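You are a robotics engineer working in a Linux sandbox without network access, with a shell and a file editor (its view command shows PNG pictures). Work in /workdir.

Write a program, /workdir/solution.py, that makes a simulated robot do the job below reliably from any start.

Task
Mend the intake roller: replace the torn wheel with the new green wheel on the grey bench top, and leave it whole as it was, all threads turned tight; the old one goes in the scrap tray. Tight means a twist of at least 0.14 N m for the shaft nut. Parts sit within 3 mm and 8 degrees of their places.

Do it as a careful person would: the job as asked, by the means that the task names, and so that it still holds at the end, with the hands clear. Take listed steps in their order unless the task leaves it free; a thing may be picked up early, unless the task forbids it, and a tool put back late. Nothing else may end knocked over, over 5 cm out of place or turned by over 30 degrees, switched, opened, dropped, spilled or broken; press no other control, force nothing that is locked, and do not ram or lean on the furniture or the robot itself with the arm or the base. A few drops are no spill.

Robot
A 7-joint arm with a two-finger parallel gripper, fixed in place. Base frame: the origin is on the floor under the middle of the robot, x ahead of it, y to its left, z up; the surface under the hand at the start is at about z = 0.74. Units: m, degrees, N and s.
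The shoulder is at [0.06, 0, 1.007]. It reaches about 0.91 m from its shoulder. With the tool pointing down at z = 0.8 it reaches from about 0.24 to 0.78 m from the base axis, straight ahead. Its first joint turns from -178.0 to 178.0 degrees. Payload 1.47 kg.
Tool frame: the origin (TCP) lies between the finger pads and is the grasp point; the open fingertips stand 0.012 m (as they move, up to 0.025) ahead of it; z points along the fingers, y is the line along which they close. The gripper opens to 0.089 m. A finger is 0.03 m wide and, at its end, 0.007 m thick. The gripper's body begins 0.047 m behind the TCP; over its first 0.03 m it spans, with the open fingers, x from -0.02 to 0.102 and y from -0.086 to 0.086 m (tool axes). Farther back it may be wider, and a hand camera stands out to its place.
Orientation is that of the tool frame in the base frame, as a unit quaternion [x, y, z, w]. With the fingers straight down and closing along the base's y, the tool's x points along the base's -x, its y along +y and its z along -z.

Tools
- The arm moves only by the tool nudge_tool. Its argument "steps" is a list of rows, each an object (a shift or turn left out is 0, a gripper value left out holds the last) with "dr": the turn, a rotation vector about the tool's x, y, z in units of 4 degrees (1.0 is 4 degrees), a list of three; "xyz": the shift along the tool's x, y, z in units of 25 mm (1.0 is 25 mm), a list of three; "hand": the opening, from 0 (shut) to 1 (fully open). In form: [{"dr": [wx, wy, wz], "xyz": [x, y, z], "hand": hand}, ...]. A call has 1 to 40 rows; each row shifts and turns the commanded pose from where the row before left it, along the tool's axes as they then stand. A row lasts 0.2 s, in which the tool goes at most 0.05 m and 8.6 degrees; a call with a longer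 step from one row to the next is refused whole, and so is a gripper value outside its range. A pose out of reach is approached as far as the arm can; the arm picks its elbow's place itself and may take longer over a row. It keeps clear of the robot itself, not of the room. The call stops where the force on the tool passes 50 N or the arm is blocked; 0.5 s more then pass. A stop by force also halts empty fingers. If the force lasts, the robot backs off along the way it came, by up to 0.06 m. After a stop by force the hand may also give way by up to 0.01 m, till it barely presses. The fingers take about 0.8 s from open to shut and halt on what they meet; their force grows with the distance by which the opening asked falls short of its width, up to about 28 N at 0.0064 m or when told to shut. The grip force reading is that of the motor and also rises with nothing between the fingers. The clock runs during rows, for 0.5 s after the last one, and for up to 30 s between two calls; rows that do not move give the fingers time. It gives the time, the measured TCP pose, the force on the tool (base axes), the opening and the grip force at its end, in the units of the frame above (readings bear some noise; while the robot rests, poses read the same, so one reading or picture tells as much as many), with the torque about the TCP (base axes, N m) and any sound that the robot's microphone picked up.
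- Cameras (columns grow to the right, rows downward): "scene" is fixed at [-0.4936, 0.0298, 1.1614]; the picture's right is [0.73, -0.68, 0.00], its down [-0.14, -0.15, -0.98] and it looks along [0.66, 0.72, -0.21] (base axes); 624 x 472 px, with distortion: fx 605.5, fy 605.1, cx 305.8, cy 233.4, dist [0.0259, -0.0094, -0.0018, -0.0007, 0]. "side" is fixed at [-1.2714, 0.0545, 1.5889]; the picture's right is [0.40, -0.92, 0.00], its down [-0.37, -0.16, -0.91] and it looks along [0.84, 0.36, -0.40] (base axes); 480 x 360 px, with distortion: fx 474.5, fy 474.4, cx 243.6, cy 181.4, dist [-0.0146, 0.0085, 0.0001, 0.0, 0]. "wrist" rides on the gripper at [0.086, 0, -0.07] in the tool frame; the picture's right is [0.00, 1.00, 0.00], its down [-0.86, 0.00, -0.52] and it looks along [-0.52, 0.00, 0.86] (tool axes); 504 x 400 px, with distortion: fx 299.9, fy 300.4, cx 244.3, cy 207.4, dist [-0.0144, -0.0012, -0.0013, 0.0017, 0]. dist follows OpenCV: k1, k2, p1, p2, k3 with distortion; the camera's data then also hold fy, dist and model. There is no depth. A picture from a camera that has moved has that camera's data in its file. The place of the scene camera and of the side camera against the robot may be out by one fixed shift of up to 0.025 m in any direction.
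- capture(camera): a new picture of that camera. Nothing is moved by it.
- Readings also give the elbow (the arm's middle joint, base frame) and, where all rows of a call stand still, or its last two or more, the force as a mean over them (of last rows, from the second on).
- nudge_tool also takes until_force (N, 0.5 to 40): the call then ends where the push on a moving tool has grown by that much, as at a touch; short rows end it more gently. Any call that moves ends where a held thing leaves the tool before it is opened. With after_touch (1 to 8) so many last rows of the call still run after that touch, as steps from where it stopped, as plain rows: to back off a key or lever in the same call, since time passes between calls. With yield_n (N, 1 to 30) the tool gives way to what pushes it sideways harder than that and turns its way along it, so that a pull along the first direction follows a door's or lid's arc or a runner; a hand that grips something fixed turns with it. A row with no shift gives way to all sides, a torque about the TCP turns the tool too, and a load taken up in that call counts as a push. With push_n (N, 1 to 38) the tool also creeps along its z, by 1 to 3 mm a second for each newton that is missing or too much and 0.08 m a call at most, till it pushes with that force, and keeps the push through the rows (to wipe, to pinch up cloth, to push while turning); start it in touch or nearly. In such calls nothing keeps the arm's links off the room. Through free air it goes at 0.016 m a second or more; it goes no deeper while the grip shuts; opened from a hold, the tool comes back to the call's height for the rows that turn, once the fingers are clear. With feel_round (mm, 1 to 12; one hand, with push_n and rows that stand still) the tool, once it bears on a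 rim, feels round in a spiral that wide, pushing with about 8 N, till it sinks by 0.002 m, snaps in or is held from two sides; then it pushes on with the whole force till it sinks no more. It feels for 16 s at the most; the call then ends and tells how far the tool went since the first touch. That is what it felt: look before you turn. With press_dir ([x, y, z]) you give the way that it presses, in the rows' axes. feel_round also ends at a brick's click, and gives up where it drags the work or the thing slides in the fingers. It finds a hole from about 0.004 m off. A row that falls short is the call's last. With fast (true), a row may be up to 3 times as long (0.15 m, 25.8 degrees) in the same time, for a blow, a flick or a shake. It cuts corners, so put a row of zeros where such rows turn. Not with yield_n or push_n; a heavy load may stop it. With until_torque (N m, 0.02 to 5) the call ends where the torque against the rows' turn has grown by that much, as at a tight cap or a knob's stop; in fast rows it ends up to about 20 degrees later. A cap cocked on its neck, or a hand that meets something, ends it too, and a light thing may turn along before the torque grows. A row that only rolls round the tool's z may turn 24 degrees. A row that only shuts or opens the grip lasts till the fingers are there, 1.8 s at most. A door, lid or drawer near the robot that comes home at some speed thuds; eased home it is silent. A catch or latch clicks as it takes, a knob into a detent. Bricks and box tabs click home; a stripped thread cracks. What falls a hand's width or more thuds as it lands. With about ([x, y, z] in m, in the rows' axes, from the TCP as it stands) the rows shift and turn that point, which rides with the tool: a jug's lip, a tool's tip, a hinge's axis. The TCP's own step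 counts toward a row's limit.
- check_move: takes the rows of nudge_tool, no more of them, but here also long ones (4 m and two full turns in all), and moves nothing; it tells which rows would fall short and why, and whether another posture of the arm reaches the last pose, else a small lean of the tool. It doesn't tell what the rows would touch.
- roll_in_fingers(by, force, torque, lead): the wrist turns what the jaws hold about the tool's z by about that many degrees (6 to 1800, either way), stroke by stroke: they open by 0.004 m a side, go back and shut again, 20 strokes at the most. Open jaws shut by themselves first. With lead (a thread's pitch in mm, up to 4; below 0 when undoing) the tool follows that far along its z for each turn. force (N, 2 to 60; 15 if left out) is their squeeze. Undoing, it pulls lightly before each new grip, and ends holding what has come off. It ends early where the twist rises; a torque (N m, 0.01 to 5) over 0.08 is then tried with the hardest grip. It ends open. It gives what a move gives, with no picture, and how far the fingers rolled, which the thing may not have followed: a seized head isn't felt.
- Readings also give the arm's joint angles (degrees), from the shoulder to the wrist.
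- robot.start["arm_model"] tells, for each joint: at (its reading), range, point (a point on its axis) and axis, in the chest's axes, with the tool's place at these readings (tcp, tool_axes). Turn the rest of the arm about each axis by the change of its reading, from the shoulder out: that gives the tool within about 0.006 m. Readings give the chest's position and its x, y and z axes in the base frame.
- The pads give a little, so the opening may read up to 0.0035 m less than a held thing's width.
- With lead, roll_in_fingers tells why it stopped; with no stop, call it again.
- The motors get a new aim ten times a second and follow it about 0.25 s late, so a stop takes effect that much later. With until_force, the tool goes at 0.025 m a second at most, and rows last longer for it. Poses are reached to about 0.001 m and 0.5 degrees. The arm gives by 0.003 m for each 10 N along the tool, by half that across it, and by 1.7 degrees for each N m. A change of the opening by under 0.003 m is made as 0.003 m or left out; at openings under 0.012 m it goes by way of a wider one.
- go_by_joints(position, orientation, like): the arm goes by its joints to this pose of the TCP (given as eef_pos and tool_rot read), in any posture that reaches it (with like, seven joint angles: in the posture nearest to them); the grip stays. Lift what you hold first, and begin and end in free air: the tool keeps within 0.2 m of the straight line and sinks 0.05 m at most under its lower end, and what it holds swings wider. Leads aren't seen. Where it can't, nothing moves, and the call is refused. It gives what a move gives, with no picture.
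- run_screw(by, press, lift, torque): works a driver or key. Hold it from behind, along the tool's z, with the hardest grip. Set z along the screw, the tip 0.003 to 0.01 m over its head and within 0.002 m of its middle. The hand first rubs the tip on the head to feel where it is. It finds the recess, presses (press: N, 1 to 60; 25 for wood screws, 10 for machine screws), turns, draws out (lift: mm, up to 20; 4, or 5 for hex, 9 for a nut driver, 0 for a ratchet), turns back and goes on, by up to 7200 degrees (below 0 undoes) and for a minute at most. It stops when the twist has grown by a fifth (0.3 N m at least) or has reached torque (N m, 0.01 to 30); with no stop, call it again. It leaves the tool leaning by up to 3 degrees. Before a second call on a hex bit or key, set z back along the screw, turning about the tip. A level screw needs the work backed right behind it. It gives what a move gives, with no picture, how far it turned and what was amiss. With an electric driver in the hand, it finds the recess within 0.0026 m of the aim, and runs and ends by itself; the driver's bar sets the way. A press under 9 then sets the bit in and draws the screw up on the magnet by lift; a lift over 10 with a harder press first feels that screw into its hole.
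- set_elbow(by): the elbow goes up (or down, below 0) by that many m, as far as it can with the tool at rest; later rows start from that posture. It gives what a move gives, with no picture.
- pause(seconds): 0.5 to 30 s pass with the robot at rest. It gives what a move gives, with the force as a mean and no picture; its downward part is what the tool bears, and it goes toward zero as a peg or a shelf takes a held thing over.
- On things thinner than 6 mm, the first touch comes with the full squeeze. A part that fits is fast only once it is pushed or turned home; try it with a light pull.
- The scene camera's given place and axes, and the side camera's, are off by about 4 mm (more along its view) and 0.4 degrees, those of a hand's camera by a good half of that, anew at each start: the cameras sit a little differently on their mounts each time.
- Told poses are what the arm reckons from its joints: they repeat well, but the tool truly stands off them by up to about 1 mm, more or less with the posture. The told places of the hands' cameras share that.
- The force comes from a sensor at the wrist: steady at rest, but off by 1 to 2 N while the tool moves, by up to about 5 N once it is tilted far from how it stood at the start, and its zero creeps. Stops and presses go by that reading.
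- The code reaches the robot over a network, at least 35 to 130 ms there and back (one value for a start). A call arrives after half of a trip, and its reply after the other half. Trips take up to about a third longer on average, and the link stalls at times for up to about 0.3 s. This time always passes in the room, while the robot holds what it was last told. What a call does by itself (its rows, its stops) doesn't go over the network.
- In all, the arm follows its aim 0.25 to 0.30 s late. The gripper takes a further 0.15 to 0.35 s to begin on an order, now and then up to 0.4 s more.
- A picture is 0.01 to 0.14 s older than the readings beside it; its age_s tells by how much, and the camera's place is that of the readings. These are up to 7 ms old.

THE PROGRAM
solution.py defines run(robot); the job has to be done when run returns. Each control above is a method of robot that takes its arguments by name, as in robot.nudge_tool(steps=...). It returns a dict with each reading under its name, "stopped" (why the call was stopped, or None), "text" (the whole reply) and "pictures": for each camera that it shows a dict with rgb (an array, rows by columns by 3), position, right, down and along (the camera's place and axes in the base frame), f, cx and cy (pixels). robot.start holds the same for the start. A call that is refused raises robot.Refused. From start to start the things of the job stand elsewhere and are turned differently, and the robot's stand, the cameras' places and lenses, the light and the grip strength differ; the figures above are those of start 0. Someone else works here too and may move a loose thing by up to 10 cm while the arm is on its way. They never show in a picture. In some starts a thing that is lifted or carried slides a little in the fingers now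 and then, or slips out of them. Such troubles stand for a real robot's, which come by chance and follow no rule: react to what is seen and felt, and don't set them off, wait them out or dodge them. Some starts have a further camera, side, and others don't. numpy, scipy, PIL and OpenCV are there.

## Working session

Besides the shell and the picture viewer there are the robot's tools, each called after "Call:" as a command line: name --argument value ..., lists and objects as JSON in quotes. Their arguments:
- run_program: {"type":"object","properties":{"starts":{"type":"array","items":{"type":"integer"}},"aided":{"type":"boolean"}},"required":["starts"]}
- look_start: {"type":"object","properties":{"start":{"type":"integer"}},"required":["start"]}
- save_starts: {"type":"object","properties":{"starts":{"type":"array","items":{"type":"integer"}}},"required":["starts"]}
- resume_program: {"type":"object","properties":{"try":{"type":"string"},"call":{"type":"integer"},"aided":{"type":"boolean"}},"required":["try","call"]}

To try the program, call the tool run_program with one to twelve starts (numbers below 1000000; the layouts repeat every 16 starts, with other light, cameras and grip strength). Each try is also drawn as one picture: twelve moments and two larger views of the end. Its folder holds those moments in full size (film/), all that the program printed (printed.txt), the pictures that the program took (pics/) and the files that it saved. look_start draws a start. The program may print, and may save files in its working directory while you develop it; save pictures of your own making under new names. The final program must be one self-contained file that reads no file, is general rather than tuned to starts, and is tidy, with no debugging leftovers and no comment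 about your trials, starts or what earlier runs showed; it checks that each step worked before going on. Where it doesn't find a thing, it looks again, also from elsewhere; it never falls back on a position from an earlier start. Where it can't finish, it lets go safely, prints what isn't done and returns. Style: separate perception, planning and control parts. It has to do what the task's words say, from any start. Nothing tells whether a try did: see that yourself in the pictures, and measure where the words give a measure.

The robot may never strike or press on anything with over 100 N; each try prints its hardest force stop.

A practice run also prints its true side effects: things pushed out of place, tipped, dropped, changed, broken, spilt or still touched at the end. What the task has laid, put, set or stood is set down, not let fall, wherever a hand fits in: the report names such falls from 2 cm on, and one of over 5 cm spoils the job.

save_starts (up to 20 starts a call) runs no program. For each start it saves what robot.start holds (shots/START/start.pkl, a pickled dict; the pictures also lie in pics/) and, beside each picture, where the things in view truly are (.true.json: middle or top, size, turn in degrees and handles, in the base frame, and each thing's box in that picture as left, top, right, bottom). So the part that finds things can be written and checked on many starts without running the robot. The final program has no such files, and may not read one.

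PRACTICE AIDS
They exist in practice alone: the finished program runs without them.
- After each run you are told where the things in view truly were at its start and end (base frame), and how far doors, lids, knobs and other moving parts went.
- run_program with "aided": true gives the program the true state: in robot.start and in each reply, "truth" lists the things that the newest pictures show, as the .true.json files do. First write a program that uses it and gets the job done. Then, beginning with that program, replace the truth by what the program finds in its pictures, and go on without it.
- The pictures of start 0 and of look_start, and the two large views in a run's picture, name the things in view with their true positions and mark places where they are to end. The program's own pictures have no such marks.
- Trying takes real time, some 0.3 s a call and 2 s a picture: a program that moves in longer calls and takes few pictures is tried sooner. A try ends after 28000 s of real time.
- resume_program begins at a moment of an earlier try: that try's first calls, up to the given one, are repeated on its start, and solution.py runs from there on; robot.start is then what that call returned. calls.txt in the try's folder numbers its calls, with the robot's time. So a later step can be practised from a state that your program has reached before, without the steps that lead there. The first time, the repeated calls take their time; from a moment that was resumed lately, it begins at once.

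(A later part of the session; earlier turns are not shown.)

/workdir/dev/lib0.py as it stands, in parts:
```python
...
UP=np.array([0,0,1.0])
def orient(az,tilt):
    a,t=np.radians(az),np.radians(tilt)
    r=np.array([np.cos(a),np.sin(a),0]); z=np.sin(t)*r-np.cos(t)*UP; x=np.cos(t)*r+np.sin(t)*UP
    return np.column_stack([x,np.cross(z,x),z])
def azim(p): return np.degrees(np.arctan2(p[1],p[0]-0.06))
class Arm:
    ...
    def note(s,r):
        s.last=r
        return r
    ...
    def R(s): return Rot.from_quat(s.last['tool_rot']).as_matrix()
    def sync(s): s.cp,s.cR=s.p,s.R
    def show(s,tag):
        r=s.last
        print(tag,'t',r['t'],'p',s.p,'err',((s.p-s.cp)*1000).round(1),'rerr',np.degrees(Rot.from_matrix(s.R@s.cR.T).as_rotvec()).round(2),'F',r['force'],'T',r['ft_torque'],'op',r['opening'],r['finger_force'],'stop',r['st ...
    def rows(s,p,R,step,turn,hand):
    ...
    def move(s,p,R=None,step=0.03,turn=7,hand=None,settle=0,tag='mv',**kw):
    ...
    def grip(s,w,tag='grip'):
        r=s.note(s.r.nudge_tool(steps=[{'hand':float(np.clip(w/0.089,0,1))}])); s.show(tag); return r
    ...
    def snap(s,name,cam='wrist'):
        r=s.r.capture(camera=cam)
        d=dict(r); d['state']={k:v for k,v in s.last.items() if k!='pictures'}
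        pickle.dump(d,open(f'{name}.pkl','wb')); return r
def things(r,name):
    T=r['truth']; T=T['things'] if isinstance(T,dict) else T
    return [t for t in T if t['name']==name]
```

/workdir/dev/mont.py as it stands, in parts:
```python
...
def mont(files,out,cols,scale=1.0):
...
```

```bash
cd /workdir && head -44 runs/003_start0/printed.txt | sed 's/ T .*//' ; python3 -c "
import pickle,numpy as np
from PIL import Image, ImageDraw
from scipy.spatial.transform import Rotation as Rot
import sys; sys.path.insert(0,'dev'); from mont import mont
ims=[]
for n in 'g0 g1 g2 g3'.split():
    d=pickle.load(open(f'runs/003_start0/{n}.pkl','rb'))
    p=d['pictures']['scene']; s=d['state']; R=Rot.from_quat(s['tool_rot']).as_matrix()
    im=Image.fromarray(p['rgb']).resize((1248,944),Image.LANCZOS); D=ImageDraw.Draw(im)
    for a in np.arange(-0.1,0.121,0.02):
        for z in np.arange(-0.2,0.021,0.02):
            P=s['eef_pos']+R@([a,0,z] if n<'g2' else [0,a,z])-p['position']
            u=2*(p['cx']+p['f']*(P@p['right'])/(P@p['along']));v=2*(p['cy']+p['f']*(P@p['down'])/(P@p['along']))
            D.ellipse([u-2,v-2,u+2,v+2],fill='red' if abs(a)<1e-6 or abs(z)<1e-6 else 'cyan')
    ims.append(im.crop((360,50,860,720)))
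mont(ims,'dev/z.png',4,1)
"
```

```text
joints t 2.3 p [-0.1303  0.4246  1.0299] err [-0.3 -0.4 -0.1] rerr [0.   0.   0.18] F [0.0, 0.1, 0.2]
[93.6, -2.8, 20.1, 109.5, 1.0, 73.1, -23.9]
  pause t 3.4 p [-0.1299  0.4249  1.0298] err [ 0.1 -0.1 -0.2] rerr [0.   0.   0.29] F [-0.1, 0.1, 0.2]
  pause t 4.5 p [-0.1299  0.425   1.0298] err [ 0.1  0.  -0.2] rerr [0.   0.   0.29] F [-0.1, 0.2, 0.2]
   cam c0 [-0.1 -0.7 -1. ]
mv t 5.7 p [-0.1295  0.4254  1.0209] err [ 0.5  0.4 40.9] rerr [-0.15 -0.06  0.18] F [0.3, 0.7, -0.8]
  pause t 6.8 p [-0.1301  0.4254  1.0229] err [-0.6  0.   2. ] rerr [0.15 0.06 0.11] F [0.2, 0.4, 0.0]
  pause t 8.0 p [-0.1301  0.4254  1.023 ] err [-0.6  0.   2.1] rerr [0.15 0.06 0.11] F [0.3, 0.2, 0.1]
   cam c1 [ 0.3 -0.8 -0.8]
grip t 10.4 p [-0.1301  0.4255  1.023 ] err [-0.6  0.1  2.1] rerr [0.15 0.06 0.11] F [0.5, 0.3, 0.3]
mv t 12.5 p [-0.1301  0.4258  1.006 ] err [-0.1  0.8 26. ] rerr [-0.05  0.11 53.39] F [-0.1, 0.0, 0.1]
  pause t 13.7 p [-0.1301  0.4258  1.0061] err [0.  0.  0.1] rerr [0. 0. 0.] F [-0.2, 0.2, 0.2]
   cam c2 [-0.1 -1.  -0.8]
grip t 15.6 p [-0.1301  0.4258  1.0061] err [0.  0.  0.1] rerr [0. 0. 0.] F [-0.1, 0.1, 0.2]
mv t 18.3 p [0.0996 0.5499 0.9798] err [-0.4 -0.1 -0.2] rerr [-0.14 -0.1  -0.08] F [0.0, 0.7, 0.1]
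  pause t 19.4 p [0.0996 0.5497 0.9808] err [-0.4 -0.3  0.8] rerr [-0.04 -0.2  -0.02] F [-0.1, 0.5, -0.2]
   cam c3 [ 0.1 -1.1 -1.2]
small0.0003 t 20.4 p [0.0996 0.5496 0.9807] err [-0.7 -0.7  0.7] rerr [-0.04 -0.2  -0.02] F [-0.2, 0.6, -0.2]
small0.0003 t 21.3 p [0.1007 0.5505 0.9806] err [ 0.1 -0.1  0.6] rerr [-0.04 -0.2  -0.02] F [0.0, 0.1, -0.1]
small0.0003 t 22.2 p [0.1006 0.5505 0.9807] err [-0.3 -0.4  0.7] rerr [-0.04 -0.2  -0.02] F [-0.1, 0.4, -0.2]
small-0.0003 t 23.0 p [0.1005 0.5505 0.9807] err [-0.1 -0.1  0.7] rerr [-0.04 -0.2  -0.02] F [0.0, 0.5, 0.0]
small-0.0003 t 23.9 p [0.1005 0.5505 0.9807] err [0.2 0.2 0.7] rerr [-0.04 -0.2  -0.02] F [-0.1, 0.2, -0.6]
small-0.0003 t 24.8 p [0.0996 0.5497 0.9808] err [-0.4 -0.3  0.8] rerr [-0.04 -0.2  -0.02] F [0.2, 0.2, -0.1]
small0 t 25.8 p [0.0998 0.5497 0.9808] err [-0.2 -0.3  0.8] rerr [-0.04 -0.2  -0.02] F [0.1, 0.2, -0.1]
small0 t 26.6 p [0.0998 0.5497 0.9808] err [-0.2 -0.3  0.8] rerr [-0.04 -0.2  -0.02] F [0.1, 0.2, 0.0]
small0.001 t 27.5 p [0.1008 0.5506 0.9805] err [-0.2 -0.4  0.5] rerr [-0.06 -0.18 -0.1 ] F [0.1, 0.2, -0.1]
small-0.001 t 28.3 p [0.0999 0.5497 0.9808] err [-0.1 -0.3  0.8] rerr [-0.04 -0.2  -0.02] F [0.1, 0.0, 0.0]
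z-0.02 t 30.0 p [0.0996 0.55   0.9603] err [-0.4  0.   0.3] rerr [-0.04 -0.2  -0.02] F [-0.2, 0.0, -0.2]
z-0.02 t 31.7 p [0.0996 0.5497 0.9409] err [-0.4 -0.3  0.9] rerr [-0.04 -0.2  -0.02] F [0.1, 0.1, 0.1]
z-0.02 t 33.3 p [0.0996 0.5491 0.9205] err [-0.4 -0.9  0.5] rerr [-0.04 -0.2  -0.02] F [0.3, 0.7, 0.4]
z0.02 t 35.0 p [0.0997 0.5492 0.9409] err [-0.3 -0.8  0.9] rerr [-0.06 -0.18 -0.1 ] F [0.1, 0.2, -0.1]
z0.02 t 36.6 p [0.0998 0.5499 0.9609] err [-0.2 -0.1  0.9] rerr [ 0.11 -0.21 -0.02] F [0.4, 0.3, 0.1]
z0.02 t 38.3 p [0.0994 0.5502 0.9809] err [-0.6  0.2  0.9] rerr [ 0.11 -0.21 -0.02] F [0.0, 0.4, 0.0]
  pause t 39.5 p [0.0997 0.5499 0.9802] err [-0.3 -0.1  0.2] rerr [ 0.04 -0.13  0.  ] F [0.3, 0.4, 0.2]
   cam c4 [-0.1 -1.  -1. ]
z-0.06 t 42.9 p [0.1    0.5496 0.9193] err [ 0.  -0.4 -0.7] rerr [-0.06 -0.18 -0.1 ] F [0.2, 0.6, 0.3]
z0.06 t 46.3 p [0.0994 0.5497 0.9807] err [-0.6 -0.3  0.7] rerr [ 0.04 -0.13  0.  ] F [0.0, 0.3, -0.1]
mv t 49.0 p [0.3005 0.4499 0.8211] err [ 0.5 -0.1  1.1] rerr [-0.2  -0.08  0.11] F [0.6, 0.8, 0.5]
  pause t 50.1 p [0.3001 0.45   0.8213] err [0.1 0.  1.3] rerr [-0.24 -0.23  0.06] F [0.1, 0.6, 0.6]
  pause t 51.3 p [0.3    0.45   0.8213] err [0.  0.  1.3] rerr [-0.24 -0.23  0.06] F [0.0, 0.4, 0.2]
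   cam c5 [-0.4 -1.3 -1. ]
grip t 52.9 p [0.3    0.4502 0.8201] err [0.  0.2 0.1] rerr [-0.24 -0.23  0.06] F [0.1, 0.5, 0.3]
mv t 59.2 p [0.2999 0.4505 0.7694] err [-0.1  0.5  9.4] rerr [-0.24 -0.23  0.06] F [0.0, 0.3, 0.8]
t: 59.2
```

View /workdir/dev/z.png

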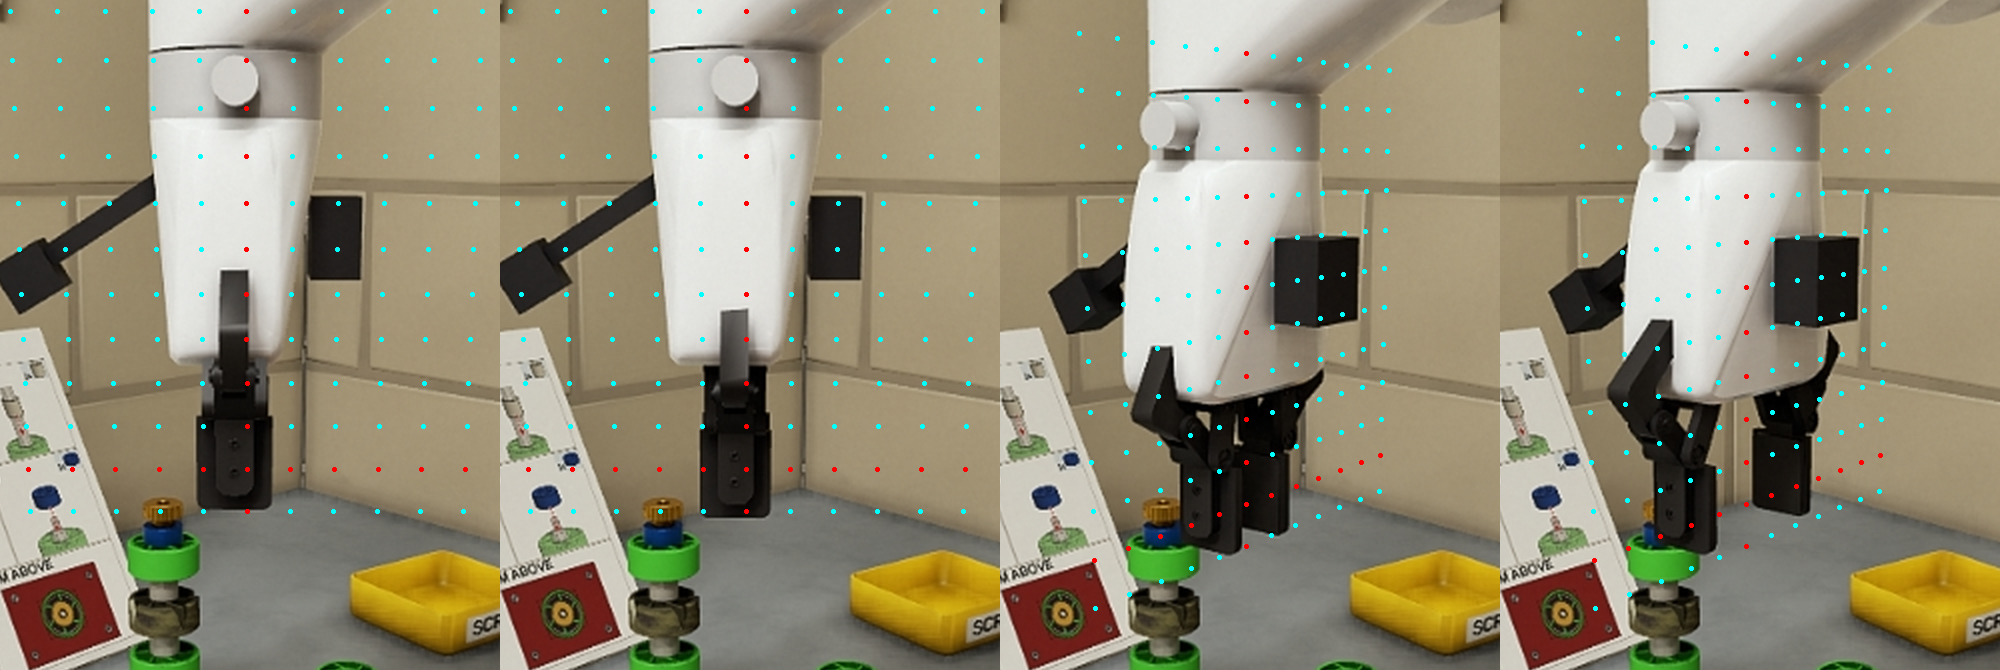

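```bash
cd /workdir && grep -o "stop [^N].*" runs/003_start0/printed.txt | head -2; sed -i 's/^def orient/LOG=open("log.txt","w",buffering=1)\ndef print(*a): LOG.write(" ".join(map(str,a))+"\\n")\ndef orient/' dev/lib0.py && sed -i "s/,'stop',r\['stopped'\])/,'stop',(r['stopped'] or '')[:70],r.get('sound',''))/" dev/lib0.py && cat > dev/e3.py <<'E'
def ext(w): return 0.012+np.sqrt(0.055**2-(0.035465-(0.089-w)/2)**2)-0.042039
def drop(w,t): return 0.015*np.sin(np.radians(abs(t)))+ext(w)*np.cos(np.radians(t))
def run(robot):
    A=Arm(robot); c=np.array([0.0175,0.665,0]); az=azim(c); T=31
    def tr(n,name):
        r=A.snap(n); print('    ',n,[(t['centre'],t['yaw'],t['tilt']) for t in things(r,name)])
    A.move(A.p,orient(az+90,0)); A.move(A.p,orient(az,0))
    spots=[np.array([x,0.52,0]) for x in (0.0,0.08,0.17,0.26)]
    A.move(spots[0]+[0,0,0.985]); A.move(spots[0]+[0,0,0.78]); A.move(spots[0]+[0,0,0.76],until_force=3,step=0.002)
    A.grip(0.045); A.move(spots[0]+[0,0,0.82],orient(az,T)); tr('nutpark','shaft nut')
    A.move(spots[0]+[0,0,0.97])
    for k,(name,w,z0) in enumerate([('shaft collar',0.028,0.891),('green wheel',0.051,0.869),('hex spacer',0.021,0.85),('torn wheel',0.051,0.828)]):
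        print('=====',name)
        h=drop(w,T)+0.002
        A.move(c+[0,0,0.97],hand=(w+0.02)/0.089); tr(f'p{k}a',name)
        A.move(c+[0,0,z0+h],step=0.005,until_force=6); tr(f'p{k}b',name)
        A.grip(w-0.012); tr(f'p{k}c',name)
        if k==3: A.snap('sc','scene')
        A.move(c+[0,0,0.93+h],step=0.005,until_force=12); tr(f'p{k}d',name)
        s=spots[k+1] if k<3 else np.array([0.353,0.672,0.004])
        A.move(s+[0,0,0.93+h],orient(az if k<3 else azim(s),T)); A.move(s+[0,0,0.755+h]); tr(f'p{k}e',name); A.move(s+[0,0,0.735+h],until_force=3,step=0.002)
        A.grip(w+0.015); A.move(s+[0,0,0.78+h]); tr(f'p{k}f',name); A.move(s+[0,0,0.97])
    A.move(c+[0,0,0.97],orient(az,T)); A.snap('shaft1'); A.move(c+[0,0,0.92],hand=1); A.snap('shaft2'); A.move(c+[0,0,0.97])
E
cat dev/lib0.py dev/e3.py > solution.py
```

```text
stop stopped in row 2: the arm was blocked (arm near the robot's body); the commanded pose is now the measured one
stop stopped in row 7: the arm was blocked (arm near the robot's body); the commanded pose is now the measured one
```

Call:
resume_program --try "002_start0" --call 21 --aided true

```text
start 0: the program ran to its end; ended at 337 s after 79 calls; force stops 0; side effects: none; picture: runs/004_start0/film.png
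truly, at the start (base frame, m): roller pulley middle [0.018, 0.665, 0.778], turned 0.0 degrees; green wheel middle [0.018, 0.665, 0.797], turned 0.0 degrees; hex spacer middle [0.018, 0.665, 0.818], turned 0.0 degrees; green wheel middle [0.164, 0.619, 0.751], turned 108.0 degrees; hex spacer middle [0.018, 0.665, 0.86], turned 0.0 degrees; green wheel middle [0.018, 0.665, 0.88], turned 0.0 degrees; shaft collar middle [0.018, 0.665, 0.897], turned 0.0 degrees; shaft nut middle [0.018, 0.665, 0.912], turned 0.0 degrees; torn wheel middle [0.018, 0.665, 0.839], turned 0.0 degrees; scrap tray top [0.353, 0.672, 0.744], turned -6.0 degrees
truly, at the end (base frame, m): roller pulley middle [0.018, 0.665, 0.778], turned 0.0 degrees; green wheel middle [0.018, 0.665, 0.797], turned 0.0 degrees; hex spacer middle [0.018, 0.665, 0.818], turned 0.0 degrees; green wheel middle [0.164, 0.619, 0.751], turned 108.0 degrees; hex spacer middle [0.261, 0.521, 0.75], turned 3.0 degrees; green wheel middle [0.171, 0.521, 0.751], turned 0.0 degrees; shaft collar middle [0.081, 0.521, 0.746], turned 0.0 degrees; shaft nut middle [0.0, 0.52, 0.747], turned -8.0 degrees; torn wheel middle [0.353, 0.673, 0.755], turned -27.0 degrees; intake roller leaflet middle [-0.092, 0.891, 0.873], turned 5.0 degrees; guard nut middle [-0.271, 0.64, 0.758], turned 0.0 degrees; guard nut middle [-0.321, 0.64, 0.758], turned 0.0 degrees; scrap tray middle [0.353, 0.672, 0.76], turned -6.0 degrees; fuse guard middle [-0.346, 0.716, 0.763], turned 0.0 degrees; guard board middle [-0.346, 0.68, 0.751], turned 0.0 degrees; white standoff middle [-0.371, 0.64, 0.768], turned 0.0 degrees
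```

```bash
cd /workdir && sed 's/rerr.*F \[/F [/; s/ T \[.*\] op/ op/; s/stopped in row//; s/the force on the tool.*/FORCE/' runs/004_start0/log.txt | grep -v "^mv.*0\.9[5-9][0-9 ]*\] err.*stop  $" | cut -c1-150; cat > dev/v.py <<'E'
import pickle,sys,numpy as np
from PIL import Image
sys.path.insert(0,'/workdir/dev'); from mont import mont
def L(run,n): return Image.fromarray(list(pickle.load(open(f'/workdir/runs/{run}/{n}.pkl','rb'))['pictures'].values())[0]['rgb'])
if __name__=='__main__':
    run=sys.argv[1]; cols=int(sys.argv[2]); sc=float(sys.argv[3]); box=eval(sys.argv[4])
    mont([L(run,n).crop(box) for n in sys.argv[5:]],'/workdir/dev/z.png',cols,sc)
E
python3 dev/v.py 004_start0 6 1.25 "(115,140,375,400)" p0a p0c p0d p0f p1a p1c p1d p2a p2c p2d p2f p3a p3c p3d p3f shaft1 shaft2 nutpark
```

```text
mv t 228.2 p [-0.0004  0.5203  0.7787] err [-0.4  0.3 -1.3] F [0.0, 0.2, -0.3] op 0.028 27.5 stop  
mv t 230.6 p [-0.0005  0.5206  0.7688] err [-0.5  0.6  8.8] F [0.2, -0.1, 0.2] op 0.028 27.7 stop  8: FORCE
grip t 231.8 p [-0.0005  0.5206  0.7687] err [ 0.   0.  -0.1] F [0.3, -0.2, 0.2] op 0.0448 0.1 stop  
mv t 233.7 p [0.0006 0.5197 0.8197] err [ 0.6 -0.3 -0.3] F [0.4, 0.1, -0.1] op 0.0448 0.1 stop  
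     nutpark [([0.0, 0.52, 0.747], -8.0, 0)]
===== shaft collar
     p0a [([0.018, 0.665, 0.897], 0.0, 0)]
mv t 240.6 p [0.0175 0.6649 0.9211] err [ 0.  -0.1 -0.8] F [0.5, 0.0, 0.4] op 0.048 0.2 stop  
     p0b [([0.018, 0.665, 0.897], 0.0, 0)]
grip t 242.2 p [0.0175 0.6649 0.9216] err [ 0.  -0.1 -0.3] F [0.3, 0.4, 0.8] op 0.028 27.4 stop  
     p0c [([0.018, 0.665, 0.898], 0.0, 0)]
     p0d [([0.018, 0.665, 0.937], 0.0, 0)]
mv t 248.5 p [0.0808 0.5201 0.7863] err [0.8 0.1 0.4] F [0.2, 0.1, -0.1] op 0.028 28.1 stop  
     p0e [([0.081, 0.52, 0.762], 0.0, 0)]
mv t 251.7 p [0.0805 0.5209 0.7698] err [0.5 0.9 3.9] F [0.3, -0.4, 0.4] op 0.028 27.5 stop  11: FORCE
grip t 252.9 p [0.0805 0.5208 0.7698] err [ 0.  -0.1  0. ] F [0.3, -0.3, 0.0] op 0.0428 0.1 stop  
mv t 254.0 p [0.0804 0.5185 0.8105] err [ 0.4 -1.5 -0.4] F [0.5, -0.2, 0.0] op 0.0428 0.0 stop  
     p0f [([0.081, 0.521, 0.746], 0.0, 0)]
===== green wheel
     p1a [([0.018, 0.665, 0.797], 0.0, 0), ([0.164, 0.619, 0.751], 108.0, 0), ([0.018, 0.665, 0.881], 0.0, 0)]
mv t 261.8 p [0.0186 0.6638 0.8987] err [ 1.1 -1.2  0.7] F [0.0, 0.6, 0.0] op 0.0708 0.1 stop  
     p1b [([0.018, 0.665, 0.797], 0.0, 0), ([0.164, 0.619, 0.751], 108.0, 0), ([0.018, 0.665, 0.881], 0.0, 0)]
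grip t 263.5 p [0.0178 0.6636 0.899 ] err [ 0.3 -1.4  1. ] F [-1.0, 0.4, 0.5] op 0.0508 28.0 stop  
     p1c [([0.018, 0.665, 0.797], 0.0, 0), ([0.164, 0.619, 0.751], 108.0, 0), ([0.018, 0.665, 0.881], 0.0, 0)]
     p1d [([0.018, 0.665, 0.797], 0.0, 0), ([0.164, 0.619, 0.751], 108.0, 0), ([0.019, 0.665, 0.941], 0.0, 0)]
mv t 271.5 p [0.17  0.519 0.784] err [ 0. -1.  0.] F [0.7, 0.2, 0.3] op 0.0508 28.6 stop  
     p1e [([0.018, 0.665, 0.797], 0.0, 0), ([0.164, 0.619, 0.751], 108.0, 0), ([0.17, 0.52, 0.765], 0.0, 0)]
mv t 274.3 p [0.171  0.5194 0.7691] err [ 1.  -0.6  5.1] F [0.7, 0.3, 1.3] op 0.0508 27.6 stop  10: FORCE
grip t 275.6 p [0.171  0.5194 0.7691] err [0. 0. 0.] F [0.2, 0.4, 0.4] op 0.0656 0.1 stop  
mv t 276.7 p [0.1695 0.5192 0.8087] err [-0.5 -0.8 -0.3] F [0.6, 0.4, 0.5] op 0.0656 0.0 stop  
     p1f [([0.018, 0.665, 0.797], 0.0, 0), ([0.164, 0.619, 0.751], 108.0, 0), ([0.171, 0.521, 0.751], 0.0, 0)]
===== hex spacer
     p2a [([0.018, 0.665, 0.818], 0.0, 0), ([0.018, 0.665, 0.86], 0.0, 0)]
mv t 285.5 p [0.0184 0.6652 0.8824] err [0.9 0.2 1.3] F [0.6, 0.1, 0.5] op 0.0408 0.0 stop  
     p2b [([0.018, 0.665, 0.818], 0.0, 0), ([0.018, 0.665, 0.86], 0.0, 0)]
grip t 287.2 p [0.0176 0.6652 0.8828] err [0.1 0.2 1.7] F [0.4, 0.0, 0.8] op 0.0208 27.7 stop  
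     p2c [([0.018, 0.665, 0.818], 0.0, 0), ([0.018, 0.665, 0.86], 0.0, 0)]
     p2d [([0.018, 0.665, 0.818], 0.0, 0), ([0.018, 0.666, 0.937], 3.0, 0)]
mv t 296.1 p [0.2605 0.5213 0.7862] err [0.5 1.3 0.1] F [0.2, -0.2, 0.5] op 0.0208 28.2 stop  
     p2e [([0.018, 0.665, 0.818], 0.0, 0), ([0.261, 0.52, 0.762], 3.0, 0)]
mv t 298.7 p [0.2604 0.5217 0.7747] err [0.4 1.7 8.6] F [0.3, 0.1, 0.6] op 0.0208 28.0 stop  9: FORCE
grip t 300.1 p [0.2604 0.5217 0.7746] err [ 0.   0.  -0.1] F [0.3, 0.1, 0.0] op 0.0356 0.0 stop  
mv t 301.2 p [0.2593 0.5186 0.8106] err [-0.7 -1.4 -0.5] F [0.3, 0.3, -0.2] op 0.0356 0.1 stop  
     p2f [([0.018, 0.665, 0.818], 0.0, 0), ([0.261, 0.521, 0.75], 3.0, 0)]
===== torn wheel
     p3a [([0.018, 0.665, 0.839], 0.0, 0)]
mv t 311.5 p [0.0167 0.6649 0.8606] err [-0.8 -0.1  3.6] F [0.0, 0.9, 2.2] op 0.0708 0.1 stop  
     p3b [([0.018, 0.665, 0.839], 0.0, 0)]
grip t 313.1 p [0.0175 0.6644 0.8603] err [ 0.  -0.6  3.3] F [0.1, 0.3, 3.4] op 0.0504 27.9 stop  
     p3c [([0.018, 0.665, 0.839], 0.0, 0)]
     p3d [([0.018, 0.664, 0.94], 0.0, 0)]
mv t 323.4 p [0.3528 0.6724 0.7905] err [-0.2  0.4  2.5] F [0.7, 0.0, 0.3] op 0.0504 27.9 stop  
     p3e [([0.353, 0.672, 0.769], -27.0, 1)]
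mv t 326.1 p [0.3529 0.6727 0.7768] err [-0.1  0.7  8.8] F [-0.1, 0.3, 0.7] op 0.0504 28.3 stop  10: FORCE
grip t 327.6 p [0.3529 0.6727 0.7767] err [ 0.   0.  -0.1] F [0.3, 0.4, 0.2] op 0.0656 0.0 stop  
mv t 328.8 p [0.3525 0.6714 0.8122] err [-0.5 -0.6 -0.8] F [0.0, -0.3, -0.4] op 0.0656 0.1 stop  
     p3f [([0.353, 0.673, 0.755], -27.0, 0)]
mv t 335.4 p [0.0167 0.6646 0.9196] err [-0.8 -0.4 -0.4] F [0.4, 0.0, 0.2] op 0.0888 0.0 stop  
```

View /workdir/dev/z.png

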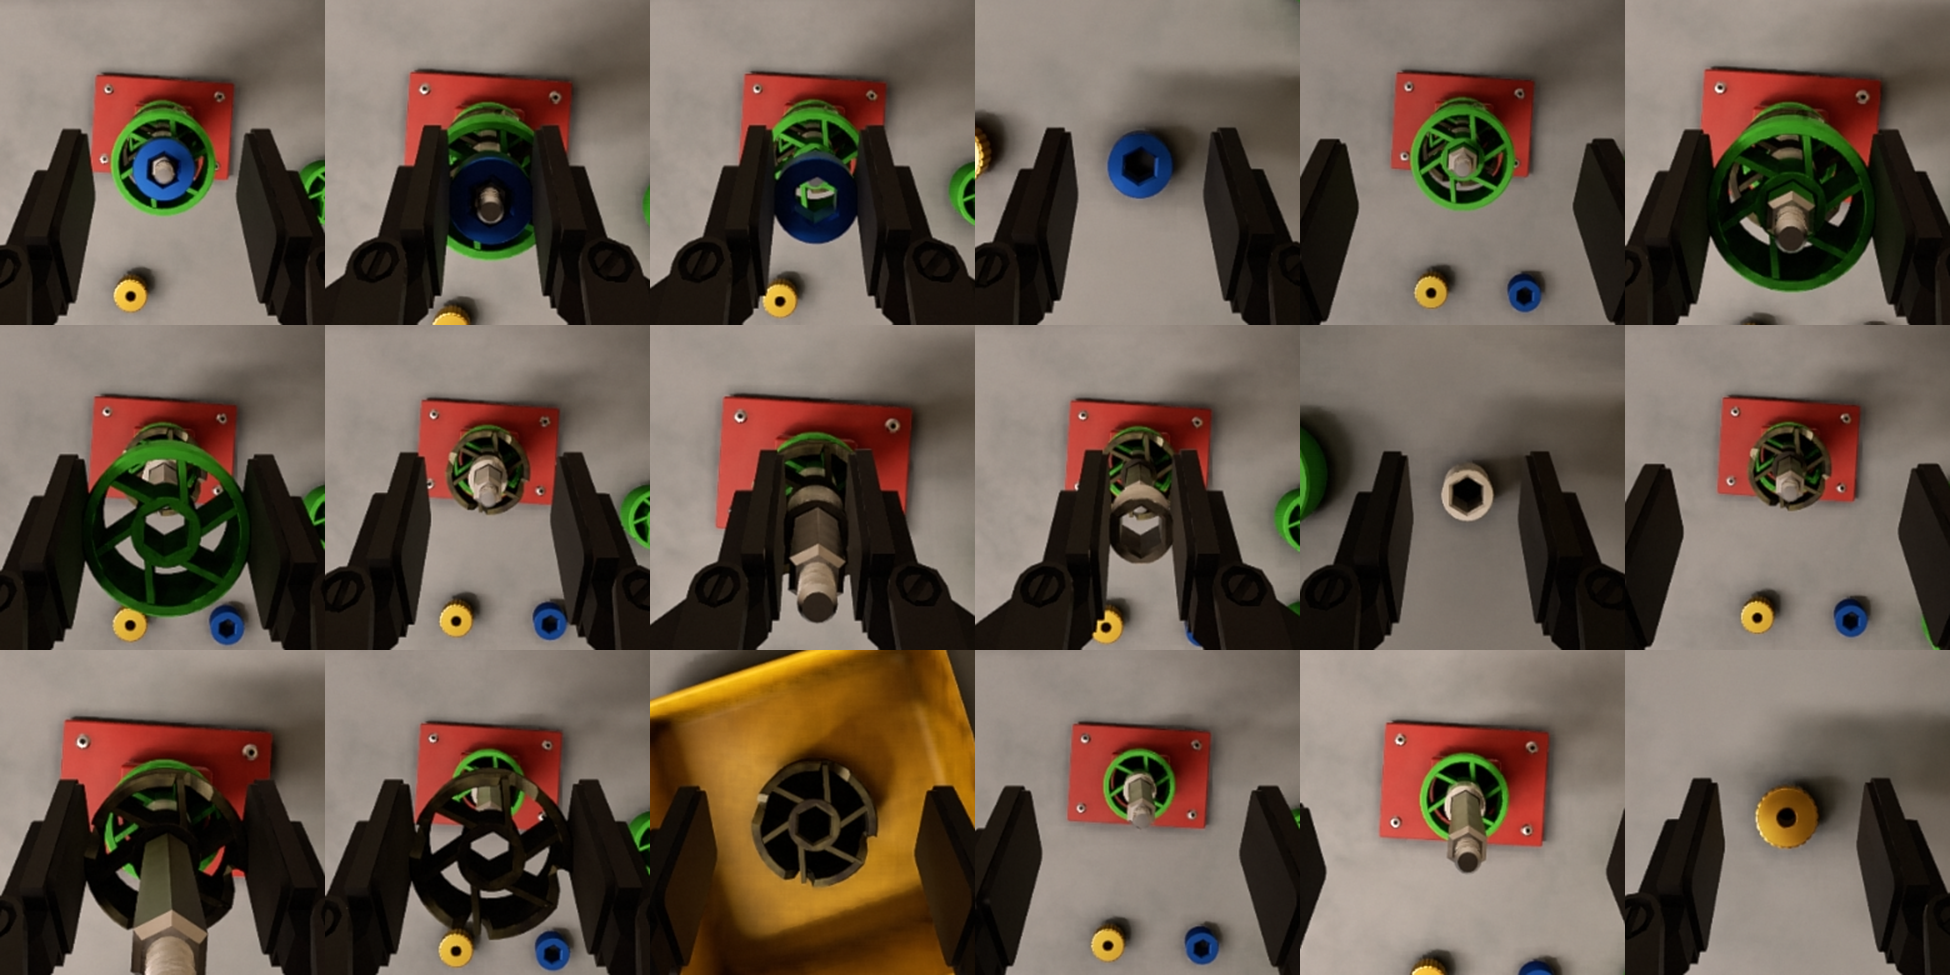

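```bash
cd /workdir && cat >> dev/lib0.py <<'E'
def ext(w): return 0.012+np.sqrt(0.055**2-(0.035465-(0.089-w)/2)**2)-0.042039
def drop(w,t): return 0.015*np.sin(np.radians(abs(t)))+ext(w)*np.cos(np.radians(t))
def rad(az): return np.array([np.cos(np.radians(az)),np.sin(np.radians(az)),0])
E
cat > dev/e4.py <<'E'
def run(robot):
    A=Arm(robot); c=np.array([0.0175,0.665,0]); az=azim(c); T=31
    A.cp=c+[0,0,0.97]; A.cR=orient(az,T)
    def tr(n,name):
        r=A.snap(n); print('    ',n,[(t['centre'],t['yaw'],t['tilt']) for t in things(r,name) if np.linalg.norm(np.array(t['centre'])-A.p)<0.05])
    for k,(name,w,s,z0,dyaw,a,err) in enumerate([('green wheel',0.051,[0.164,0.619,0],0.828,12,0.01,[0,0,0]),('hex spacer',0.021,[0.261,0.521,0],0.85,-3+8,0.007,[0.001,0,0]),('green wheel',0.051,[0.171,0.521,0],0.869,0,0.01,[0,0.002,0]),('shaft collar',0.028,[0.081,0.521,0],0.891,0,0.003,[0.001,-0.001,0])]):
        print('=====',name)
        h=drop(w,T)+0.002; s=np.array(s)-a*rad(az-dyaw); cc=c-a*rad(az)+err
        A.move(s+[0,0,0.97],orient(az-dyaw,T),hand=(w+0.02)/0.089,tag='x')
        A.move(s+[0,0,0.78+h],tag='x'); A.snap(f'q{k}a')
        A.move(s+[0,0,0.74+h],step=0.005,until_force=6)
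        A.grip(w-0.012); tr(f'q{k}b',name)
        A.move(s+[0,0,0.93+h],tag='x'); A.move(cc+[0,0,0.93+h],orient(az,T),tag='x'); tr(f'q{k}c',name)
        A.move(cc+[0,0,0.908+h],step=0.002,until_force=8); tr(f'q{k}d',name)
        for z in (0.902,0.899,0.895): A.move(cc+[0,0,z+h],step=0.001,until_force=12)
        tr(f'q{k}e',name)
        A.move(cc+[0,0,z0+0.003+h],step=0.004,until_force=12)
        A.move(cc+[0,0,z0-0.003+h],step=0.001,until_force=4); tr(f'q{k}f',name)
        A.grip(w+0.015); tr(f'q{k}g',name); A.move(cc+[0,0,0.97],step=0.01,tag='x')
    s=np.array([0,0.52,0]); h=ext(0.028)+0.004
    A.move(s+[0,0,0.97],orient(az,0),hand=0.5,tag='x'); A.move(s+[0,0,0.8],tag='x'); A.snap('n0');  A.move(s+[0,0,0.74+h],step=0.005,until_force=6); A.grip(0.016); tr('n1','shaft nut')
    A.move(s+[0,0,0.93+h],tag='x'); A.move(c+[0,0,0.93+h],tag='x');A.move(c+[0,0,0.92+h]);  tr('n2','shaft nut')
    A.move(c+[0,0,0.905+h],step=0.001,until_force=3); tr('n3','shaft nut')
    for k in range(4):
        r=A.note(robot.roll_in_fingers(by=1800,lead=1.25,force=25,torque=0.2)); print(r['text'].split(']]')[-1]); A.sync(); A.show('rolled'); tr(f'n4{k}','shaft nut')
        if r['stopped']: break
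    A.move(A.p+[0,0,0.04],step=0.005)
E
cat dev/lib0.py dev/e4.py > solution.py; cat > dev/lg.sh <<'E'
sed 's/rerr.*F \[/F [/; s/stopped in row//; s/the force on the tool.*/FORCE/' /workdir/runs/$1/log.txt | grep -v "^x " | cut -c1-170
E
```

```text
(no output)
```

Call:
resume_program --try "004_start0" --call 79 --aided true

```text
start 0: the program ran to its end; ended at 698 s after 105 calls; force stops 0; side effects: none; picture: runs/005_start0/film.png
truly, at the start (base frame, m): roller pulley middle [0.018, 0.665, 0.778], turned 0.0 degrees; green wheel middle [0.018, 0.665, 0.797], turned 0.0 degrees; hex spacer middle [0.018, 0.665, 0.818], turned 0.0 degrees; green wheel middle [0.164, 0.619, 0.751], turned 108.0 degrees; hex spacer middle [0.018, 0.665, 0.86], turned 0.0 degrees; green wheel middle [0.018, 0.665, 0.88], turned 0.0 degrees; shaft collar middle [0.018, 0.665, 0.897], turned 0.0 degrees; shaft nut middle [0.018, 0.665, 0.912], turned 0.0 degrees; torn wheel middle [0.018, 0.665, 0.839], turned 0.0 degrees; scrap tray top [0.353, 0.672, 0.744], turned -6.0 degrees
truly, at the end (base frame, m): roller pulley middle [0.018, 0.665, 0.778], turned 0.0 degrees; green wheel middle [0.018, 0.665, 0.797], turned 0.0 degrees; hex spacer middle [0.018, 0.665, 0.818], turned 0.0 degrees; green wheel middle [0.018, 0.665, 0.861], turned 119.0 degrees; hex spacer middle [0.018, 0.665, 0.881], turned -1.0 degrees; green wheel middle [0.018, 0.665, 0.902], turned -1.0 degrees; shaft collar middle [0.02, 0.664, 0.919], turned -9.0 degrees; shaft nut middle [0.012, 0.66, 0.933], turned -165.0 degrees; torn wheel middle [0.018, 0.665, 0.839], turned 0.0 degrees; intake roller leaflet middle [-0.092, 0.891, 0.873], turned 5.0 degrees; guard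 nut middle [-0.271, 0.64, 0.758], turned 0.0 degrees; guard nut middle [-0.321, 0.64, 0.758], turned 0.0 degrees; scrap tray middle [0.353, 0.672, 0.76], turned -6.0 degrees; fuse guard middle [-0.346, 0.716, 0.763], turned 0.0 degrees; guard board middle [-0.346, 0.68, 0.751], turned 0.0 degrees; white standoff middle [-0.371, 0.64, 0.768], turned 0.0 degrees
```

```bash
cd /workdir; sed -n '1p;79p;$p' runs/004_start0/calls.txt; sh dev/lg.sh 005_start0 | head -44 | sed 's/ T \[.*\] op/ op/'
```

```text
1 2.7 s go_by_joints
79 306.1 s nudge_tool
100 336.7 s nudge_tool
===== green wheel
mv t 312.8 p [0.1622 0.6079 0.7673] err [-0.3 -1.2 -1.7] F [0.4, -0.3, 0.2] op 0.0708 0.1 stop  
grip t 314.2 p [0.1618 0.6081 0.7672] err [-0.7 -1.  -1.8] F [-0.1, -0.2, 0.7] op 0.0504 28.0 stop  
     q0b [([0.164, 0.619, 0.751], 108.0, 0)]
     q0c [([0.018, 0.665, 0.941], 119.0, 0)]
mv t 321.7 p [0.018  0.6543 0.9364] err [-0.1 -0.7 -0.6] F [0.3, 0.3, 0.0] op 0.0504 28.0 stop  
     q0d [([0.018, 0.666, 0.92], 119.0, 0)]
mv t 323.9 p [0.0184 0.6544 0.93  ] err [ 0.3 -0.6 -1. ] F [0.2, 0.1, -0.2] op 0.0504 27.9 stop  
mv t 325.3 p [0.0186 0.6547 0.9275] err [ 0.5 -0.3 -0.5] F [0.0, 0.5, -0.3] op 0.0504 28.0 stop  
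mv t 327.0 p [0.018  0.6541 0.9239] err [-0.1 -0.9 -0.1] F [0.3, 0.2, 0.0] op 0.0504 28.0 stop  
     q0e [([0.018, 0.665, 0.907], 119.0, 0)]
mv t 330.9 p [0.018  0.6538 0.8775] err [-0.1 -1.2 17.5] F [1.2, -1.3, 1.3] op 0.0504 28.4 stop  15: FORCE
mv t 332.0 p [0.018  0.6537 0.8775] err [-0.1 -1.3 23.5] F [1.0, -0.4, 0.7] op 0.0504 27.8 stop  2: FORCE
     q0f [([0.018, 0.665, 0.861], 119.0, 0)]
grip t 333.6 p [0.0178 0.6552 0.8773] err [-0.2  1.5 -0.2] F [0.5, 0.1, 0.1] op 0.0656 0.0 stop  
     q0g [([0.018, 0.665, 0.861], 119.0, 0)]
===== hex spacer
mv t 343.6 p [0.2607 0.5158 0.7715] err [-0.1  1.8  0.4] F [0.6, 0.2, 0.1] op 0.0408 0.0 stop  
grip t 345.1 p [0.2607 0.5158 0.7716] err [-0.1  1.8  0.5] F [0.7, 0.3, 0.2] op 0.0208 28.0 stop  
     q1b [([0.261, 0.521, 0.75], 0.0, 0)]
     q1c [([0.02, 0.664, 0.94], 5.0, 0)]
mv t 354.7 p [0.0188 0.6599 0.9399] err [-0.1  1.9  0.8] F [0.5, -0.5, 0.6] op 0.0208 27.5 stop  
     q1d [([0.019, 0.665, 0.918], 5.0, 0)]
mv t 357.0 p [0.0188 0.66   0.9338] err [-0.1  2.   0.7] F [0.7, -0.2, 0.0] op 0.0208 27.9 stop  
mv t 358.4 p [0.0183 0.6592 0.9308] err [-0.6  1.2  0.7] F [0.5, 0.0, -0.1] op 0.0208 27.7 stop  
mv t 360.1 p [0.0178 0.6595 0.9303] err [-1.1  1.5  4.2] F [-0.9, -1.6, 4.7] op 0.0208 28.6 stop  
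     q1e [([0.018, 0.665, 0.908], 5.0, 0)]
mv t 361.6 p [0.0178 0.6596 0.9279] err [-1.1  1.6 43.8] F [-1.1, -0.7, -1.7] op 0.0208 27.6 stop  4: FORCE
mv t 363.4 p [0.0178 0.6596 0.928 ] err [-1.1  1.6 49.9] F [-0.4, -1.0, -0.9] op 0.0208 27.6 stop  6: FORCE
     q1f [([0.018, 0.665, 0.906], 5.0, 0)]
grip t 364.9 p [0.019  0.6594 0.9282] err [ 1.2 -0.2  0.2] F [0.5, 0.0, 0.1] op 0.0356 0.1 stop  
     q1g [([0.018, 0.665, 0.882], -1.0, 0)]
===== green wheel
mv t 373.5 p [0.1733 0.5116 0.7688] err [ 1.7  0.6 -0.2] F [0.1, -0.1, 0.5] op 0.0708 0.0 stop  
grip t 375.0 p [0.1731 0.5117 0.7691] err [1.5 0.7 0.1] F [-0.1, -0.1, 1.0] op 0.0504 27.9 stop  
     q2b [([0.173, 0.521, 0.751], -1.0, 1)]
     q2c [([0.018, 0.666, 0.942], -1.0, 0)]
mv t 382.8 p [0.019  0.6577 0.9375] err [0.9 0.7 0.5] F [0.3, 0.0, -0.5] op 0.0504 28.0 stop  
     q2d [([0.019, 0.667, 0.92], -1.0, 0)]
mv t 385.2 p [0.0191 0.6579 0.9316] err [1.  0.9 0.6] F [0.4, 0.2, -0.2] op 0.0504 27.6 stop  
mv t 386.7 p [0.019  0.6577 0.9292] err [0.9 0.7 1.2] F [0.5, 0.2, 0.1] op 0.0504 27.8 stop  
mv t 388.4 p [0.0188 0.6576 0.9288] err [0.7 0.6 4.8] F [0.9, -2.4, 5.3] op 0.0504 27.3 stop  
     q2e [([0.018, 0.667, 0.911], -1.0, 0)]
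mv t 390.0 p [0.0181 0.6576 0.9283] err [-0.   0.6 27.3] F [0.2, -1.8, 1.1] op 0.0504 28.2 stop  4: FORCE
```

```bash
cd /workdir && python3 -c "
import pickle,numpy as np
from scipy.spatial.transform import Rotation as Rot
np.set_printoptions(precision=4,suppress=True,linewidth=200)
for i in range(16):
    s=pickle.load(open(f'shots/{i}/start.pkl','rb'))
    p=s['pictures']['wrist']; R=Rot.from_quat(s['tool_rot']).as_matrix()
    print(i,R.T@(p['position']-s['eef_pos']),R.T@p['along'],R.T@p['right'],p['f'],p['cx'],p['cy'],p['dist'][:2],p['rgb'].shape[:2],s['opening'])
"; python3 dev/v.py 004_start0 4 4 "(185,200,305,380)" shaft2 p2c p2d p0d
```

```text
0 [ 0.0859 -0.0012 -0.0693] [-0.5168 -0.0016  0.8562] [-0.0008  1.      0.0015] 299.9 244.3 207.4 [-0.0144 -0.0012] (400, 504) 0.0888
1 [ 0.0854 -0.0007 -0.0691] [-0.518   0.      0.8554] [-0.0009  1.     -0.0006] 299.9 244.3 207.4 [-0.0144 -0.0012] (400, 504) 0.0887
2 [ 0.0856 -0.0003 -0.0693] [-0.5172  0.0001  0.8559] [-0.0002  1.     -0.0002] 299.9 244.3 207.4 [-0.0144 -0.0012] (400, 504) 0.0888
3 [ 0.0856 -0.0012 -0.0691] [-0.5166  0.0015  0.8562] [ 0.0027  1.     -0.0003] 299.9 244.3 207.4 [-0.0144 -0.0012] (400, 504) 0.0888
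4 [ 0.085   0.0002 -0.0693] [-0.517   0.0009  0.856 ] [ 0.0014  1.     -0.0002] 299.9 244.3 207.4 [-0.0144 -0.0012] (400, 504) 0.0888
5 [ 0.0857 -0.0011 -0.069 ] [-0.5181 -0.0013  0.8553] [-0.0006  1.      0.0012] 299.9 244.3 207.4 [-0.0144 -0.0012] (400, 504) 0.0887
6 [ 0.0852  0.0007 -0.0692] [-0.5191  0.001   0.8547] [ 0.0005  1.     -0.0009] 299.9 244.3 207.4 [-0.0144 -0.0012] (400, 504) 0.0888
7 [ 0.0852 -0.0008 -0.0691] [-0.5152  0.0001  0.857 ] [0.0018 1.     0.0009] 299.9 244.3 207.4 [-0.0144 -0.0012] (400, 504) 0.0888
8 [ 0.0852 -0.0007 -0.0693] [-0.517   0.0017  0.856 ] [-0.0004  1.     -0.0022] 299.9 244.3 207.4 [-0.0144 -0.0012] (400, 504) 0.0888
9 [ 0.086   0.0006 -0.0694] [-0.5168 -0.001   0.8561] [-0.0013  1.      0.0003] 299.9 244.3 207.4 [-0.0144 -0.0012] (400, 504) 0.0888
10 [ 0.0854  0.0005 -0.0694] [-0.5167 -0.0001  0.8561] [-0.0003  1.     -0.0002] 299.9 244.3 207.4 [-0.0144 -0.0012] (400, 504) 0.0888
11 [ 0.0851 -0.0006 -0.0691] [-0.5164 -0.0007  0.8563] [0.0016 1.     0.0018] 299.9 244.3 207.4 [-0.0144 -0.0012] (400, 504) 0.0889
12 [ 0.0865  0.0001 -0.069 ] [-0.5175 -0.0023  0.8557] [-0.0008  1.      0.0021] 299.9 244.3 207.4 [-0.0144 -0.0012] (400, 504) 0.0887
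13 [ 0.0846  0.     -0.0693] [-0.5167 -0.0009  0.8562] [-0.0015  1.      0.0002] 299.9 244.3 207.4 [-0.0144 -0.0012] (400, 504) 0.0889
14 [ 0.0854  0.0005 -0.0692] [-0.5158  0.001   0.8567] [ 0.0006  1.     -0.0009] 299.9 244.3 207.4 [-0.0144 -0.0012] (400, 504) 0.0888
15 [ 0.0862 -0.0005 -0.0696] [-0.5167 -0.0004  0.8562] [0.     1.     0.0004] 299.9 244.3 207.4 [-0.0144 -0.0012] (400, 504) 0.0887
```

View /workdir/dev/z.png

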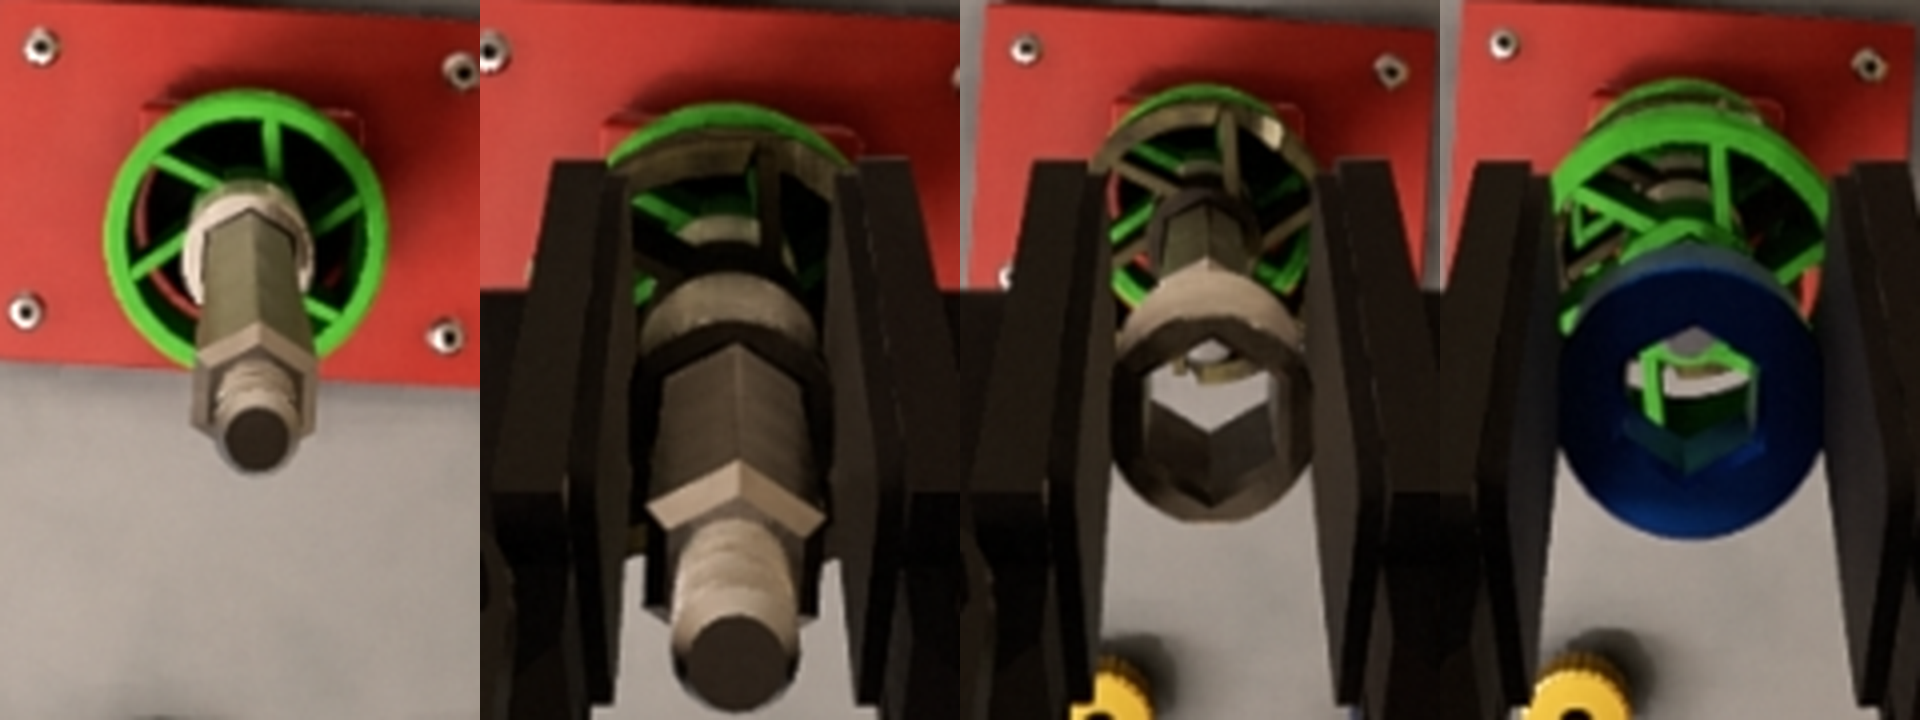

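```bash
cd /workdir && cat > dev/geo.py <<'E'
import pickle,numpy as np,cv2,sys
from PIL import Image
from scipy.spatial.transform import Rotation as Rot
sys.path.insert(0,'/workdir/dev'); from mont import mont
np.set_printoptions(precision=4,suppress=True,linewidth=200)
def load(run,n):
    d=pickle.load(open(f'/workdir/runs/{run}/{n}.pkl','rb')); p=list(d['pictures'].values())[0]; p['state']=d['state']; p['truth']=d.get('truth'); return p
def proj(p,P,pos=None,R=None):
    R=np.column_stack([p['right'],p['down'],p['along']]) if R is None else R
    c=(P-(p['position'] if pos is None else pos))@R; x,y=c[...,0]/c[...,2],c[...,1]/c[...,2]
    k1,k2,p1,p2,k3=p['dist']; r=x*x+y*y; g=1+k1*r+k2*r*r
    return np.stack([p['cx']+p['f']*(x*g+2*p1*x*y+p2*(r+2*x*x)),p['cy']+p['fy']*(y*g+p1*(r+2*y*y)+2*p2*x*y)],-1)
def rect(p,c,half,n=480,grid=0.005,gain=1):
    a=np.linspace(-half,half,n); X,Y=np.meshgrid(a,-a)
    uv=proj(p,np.stack([X+c[0],Y+c[1],X*0+c[2]],-1)).astype(np.float32)
    im=cv2.remap(p['rgb'],uv[...,0],uv[...,1],cv2.INTER_CUBIC)
    im=(255*(im/255.)**gain).astype(np.uint8)
    k=int(half/grid)
    for i in range(-k,k+1):
        for j in range(-k,k+1):
            cv2.circle(im,(round((n-1)/2*(1+i*grid/half)),round((n-1)/2*(1+j*grid/half))),1,(255,0,255) if i*j==0 else (0,255,255),-1)
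    return Image.fromarray(im)
E
python3 -c "
import sys; sys.path.insert(0,'dev')
from geo import *
mont([rect(load('002_start0','a1'),[0.164,0.619,0.762],0.03),rect(load('004_start0','shaft2'),[0.0175,0.665,0.746],0.07,grid=0.01),rect(load('002_start0','a2'),[0.0175,0.665,0.92],0.02),rect(load('004_start0','p2f'),[0.261,0.521,0.76],0.02)],'dev/z.png',4)
"
```

```text
(no output)
```

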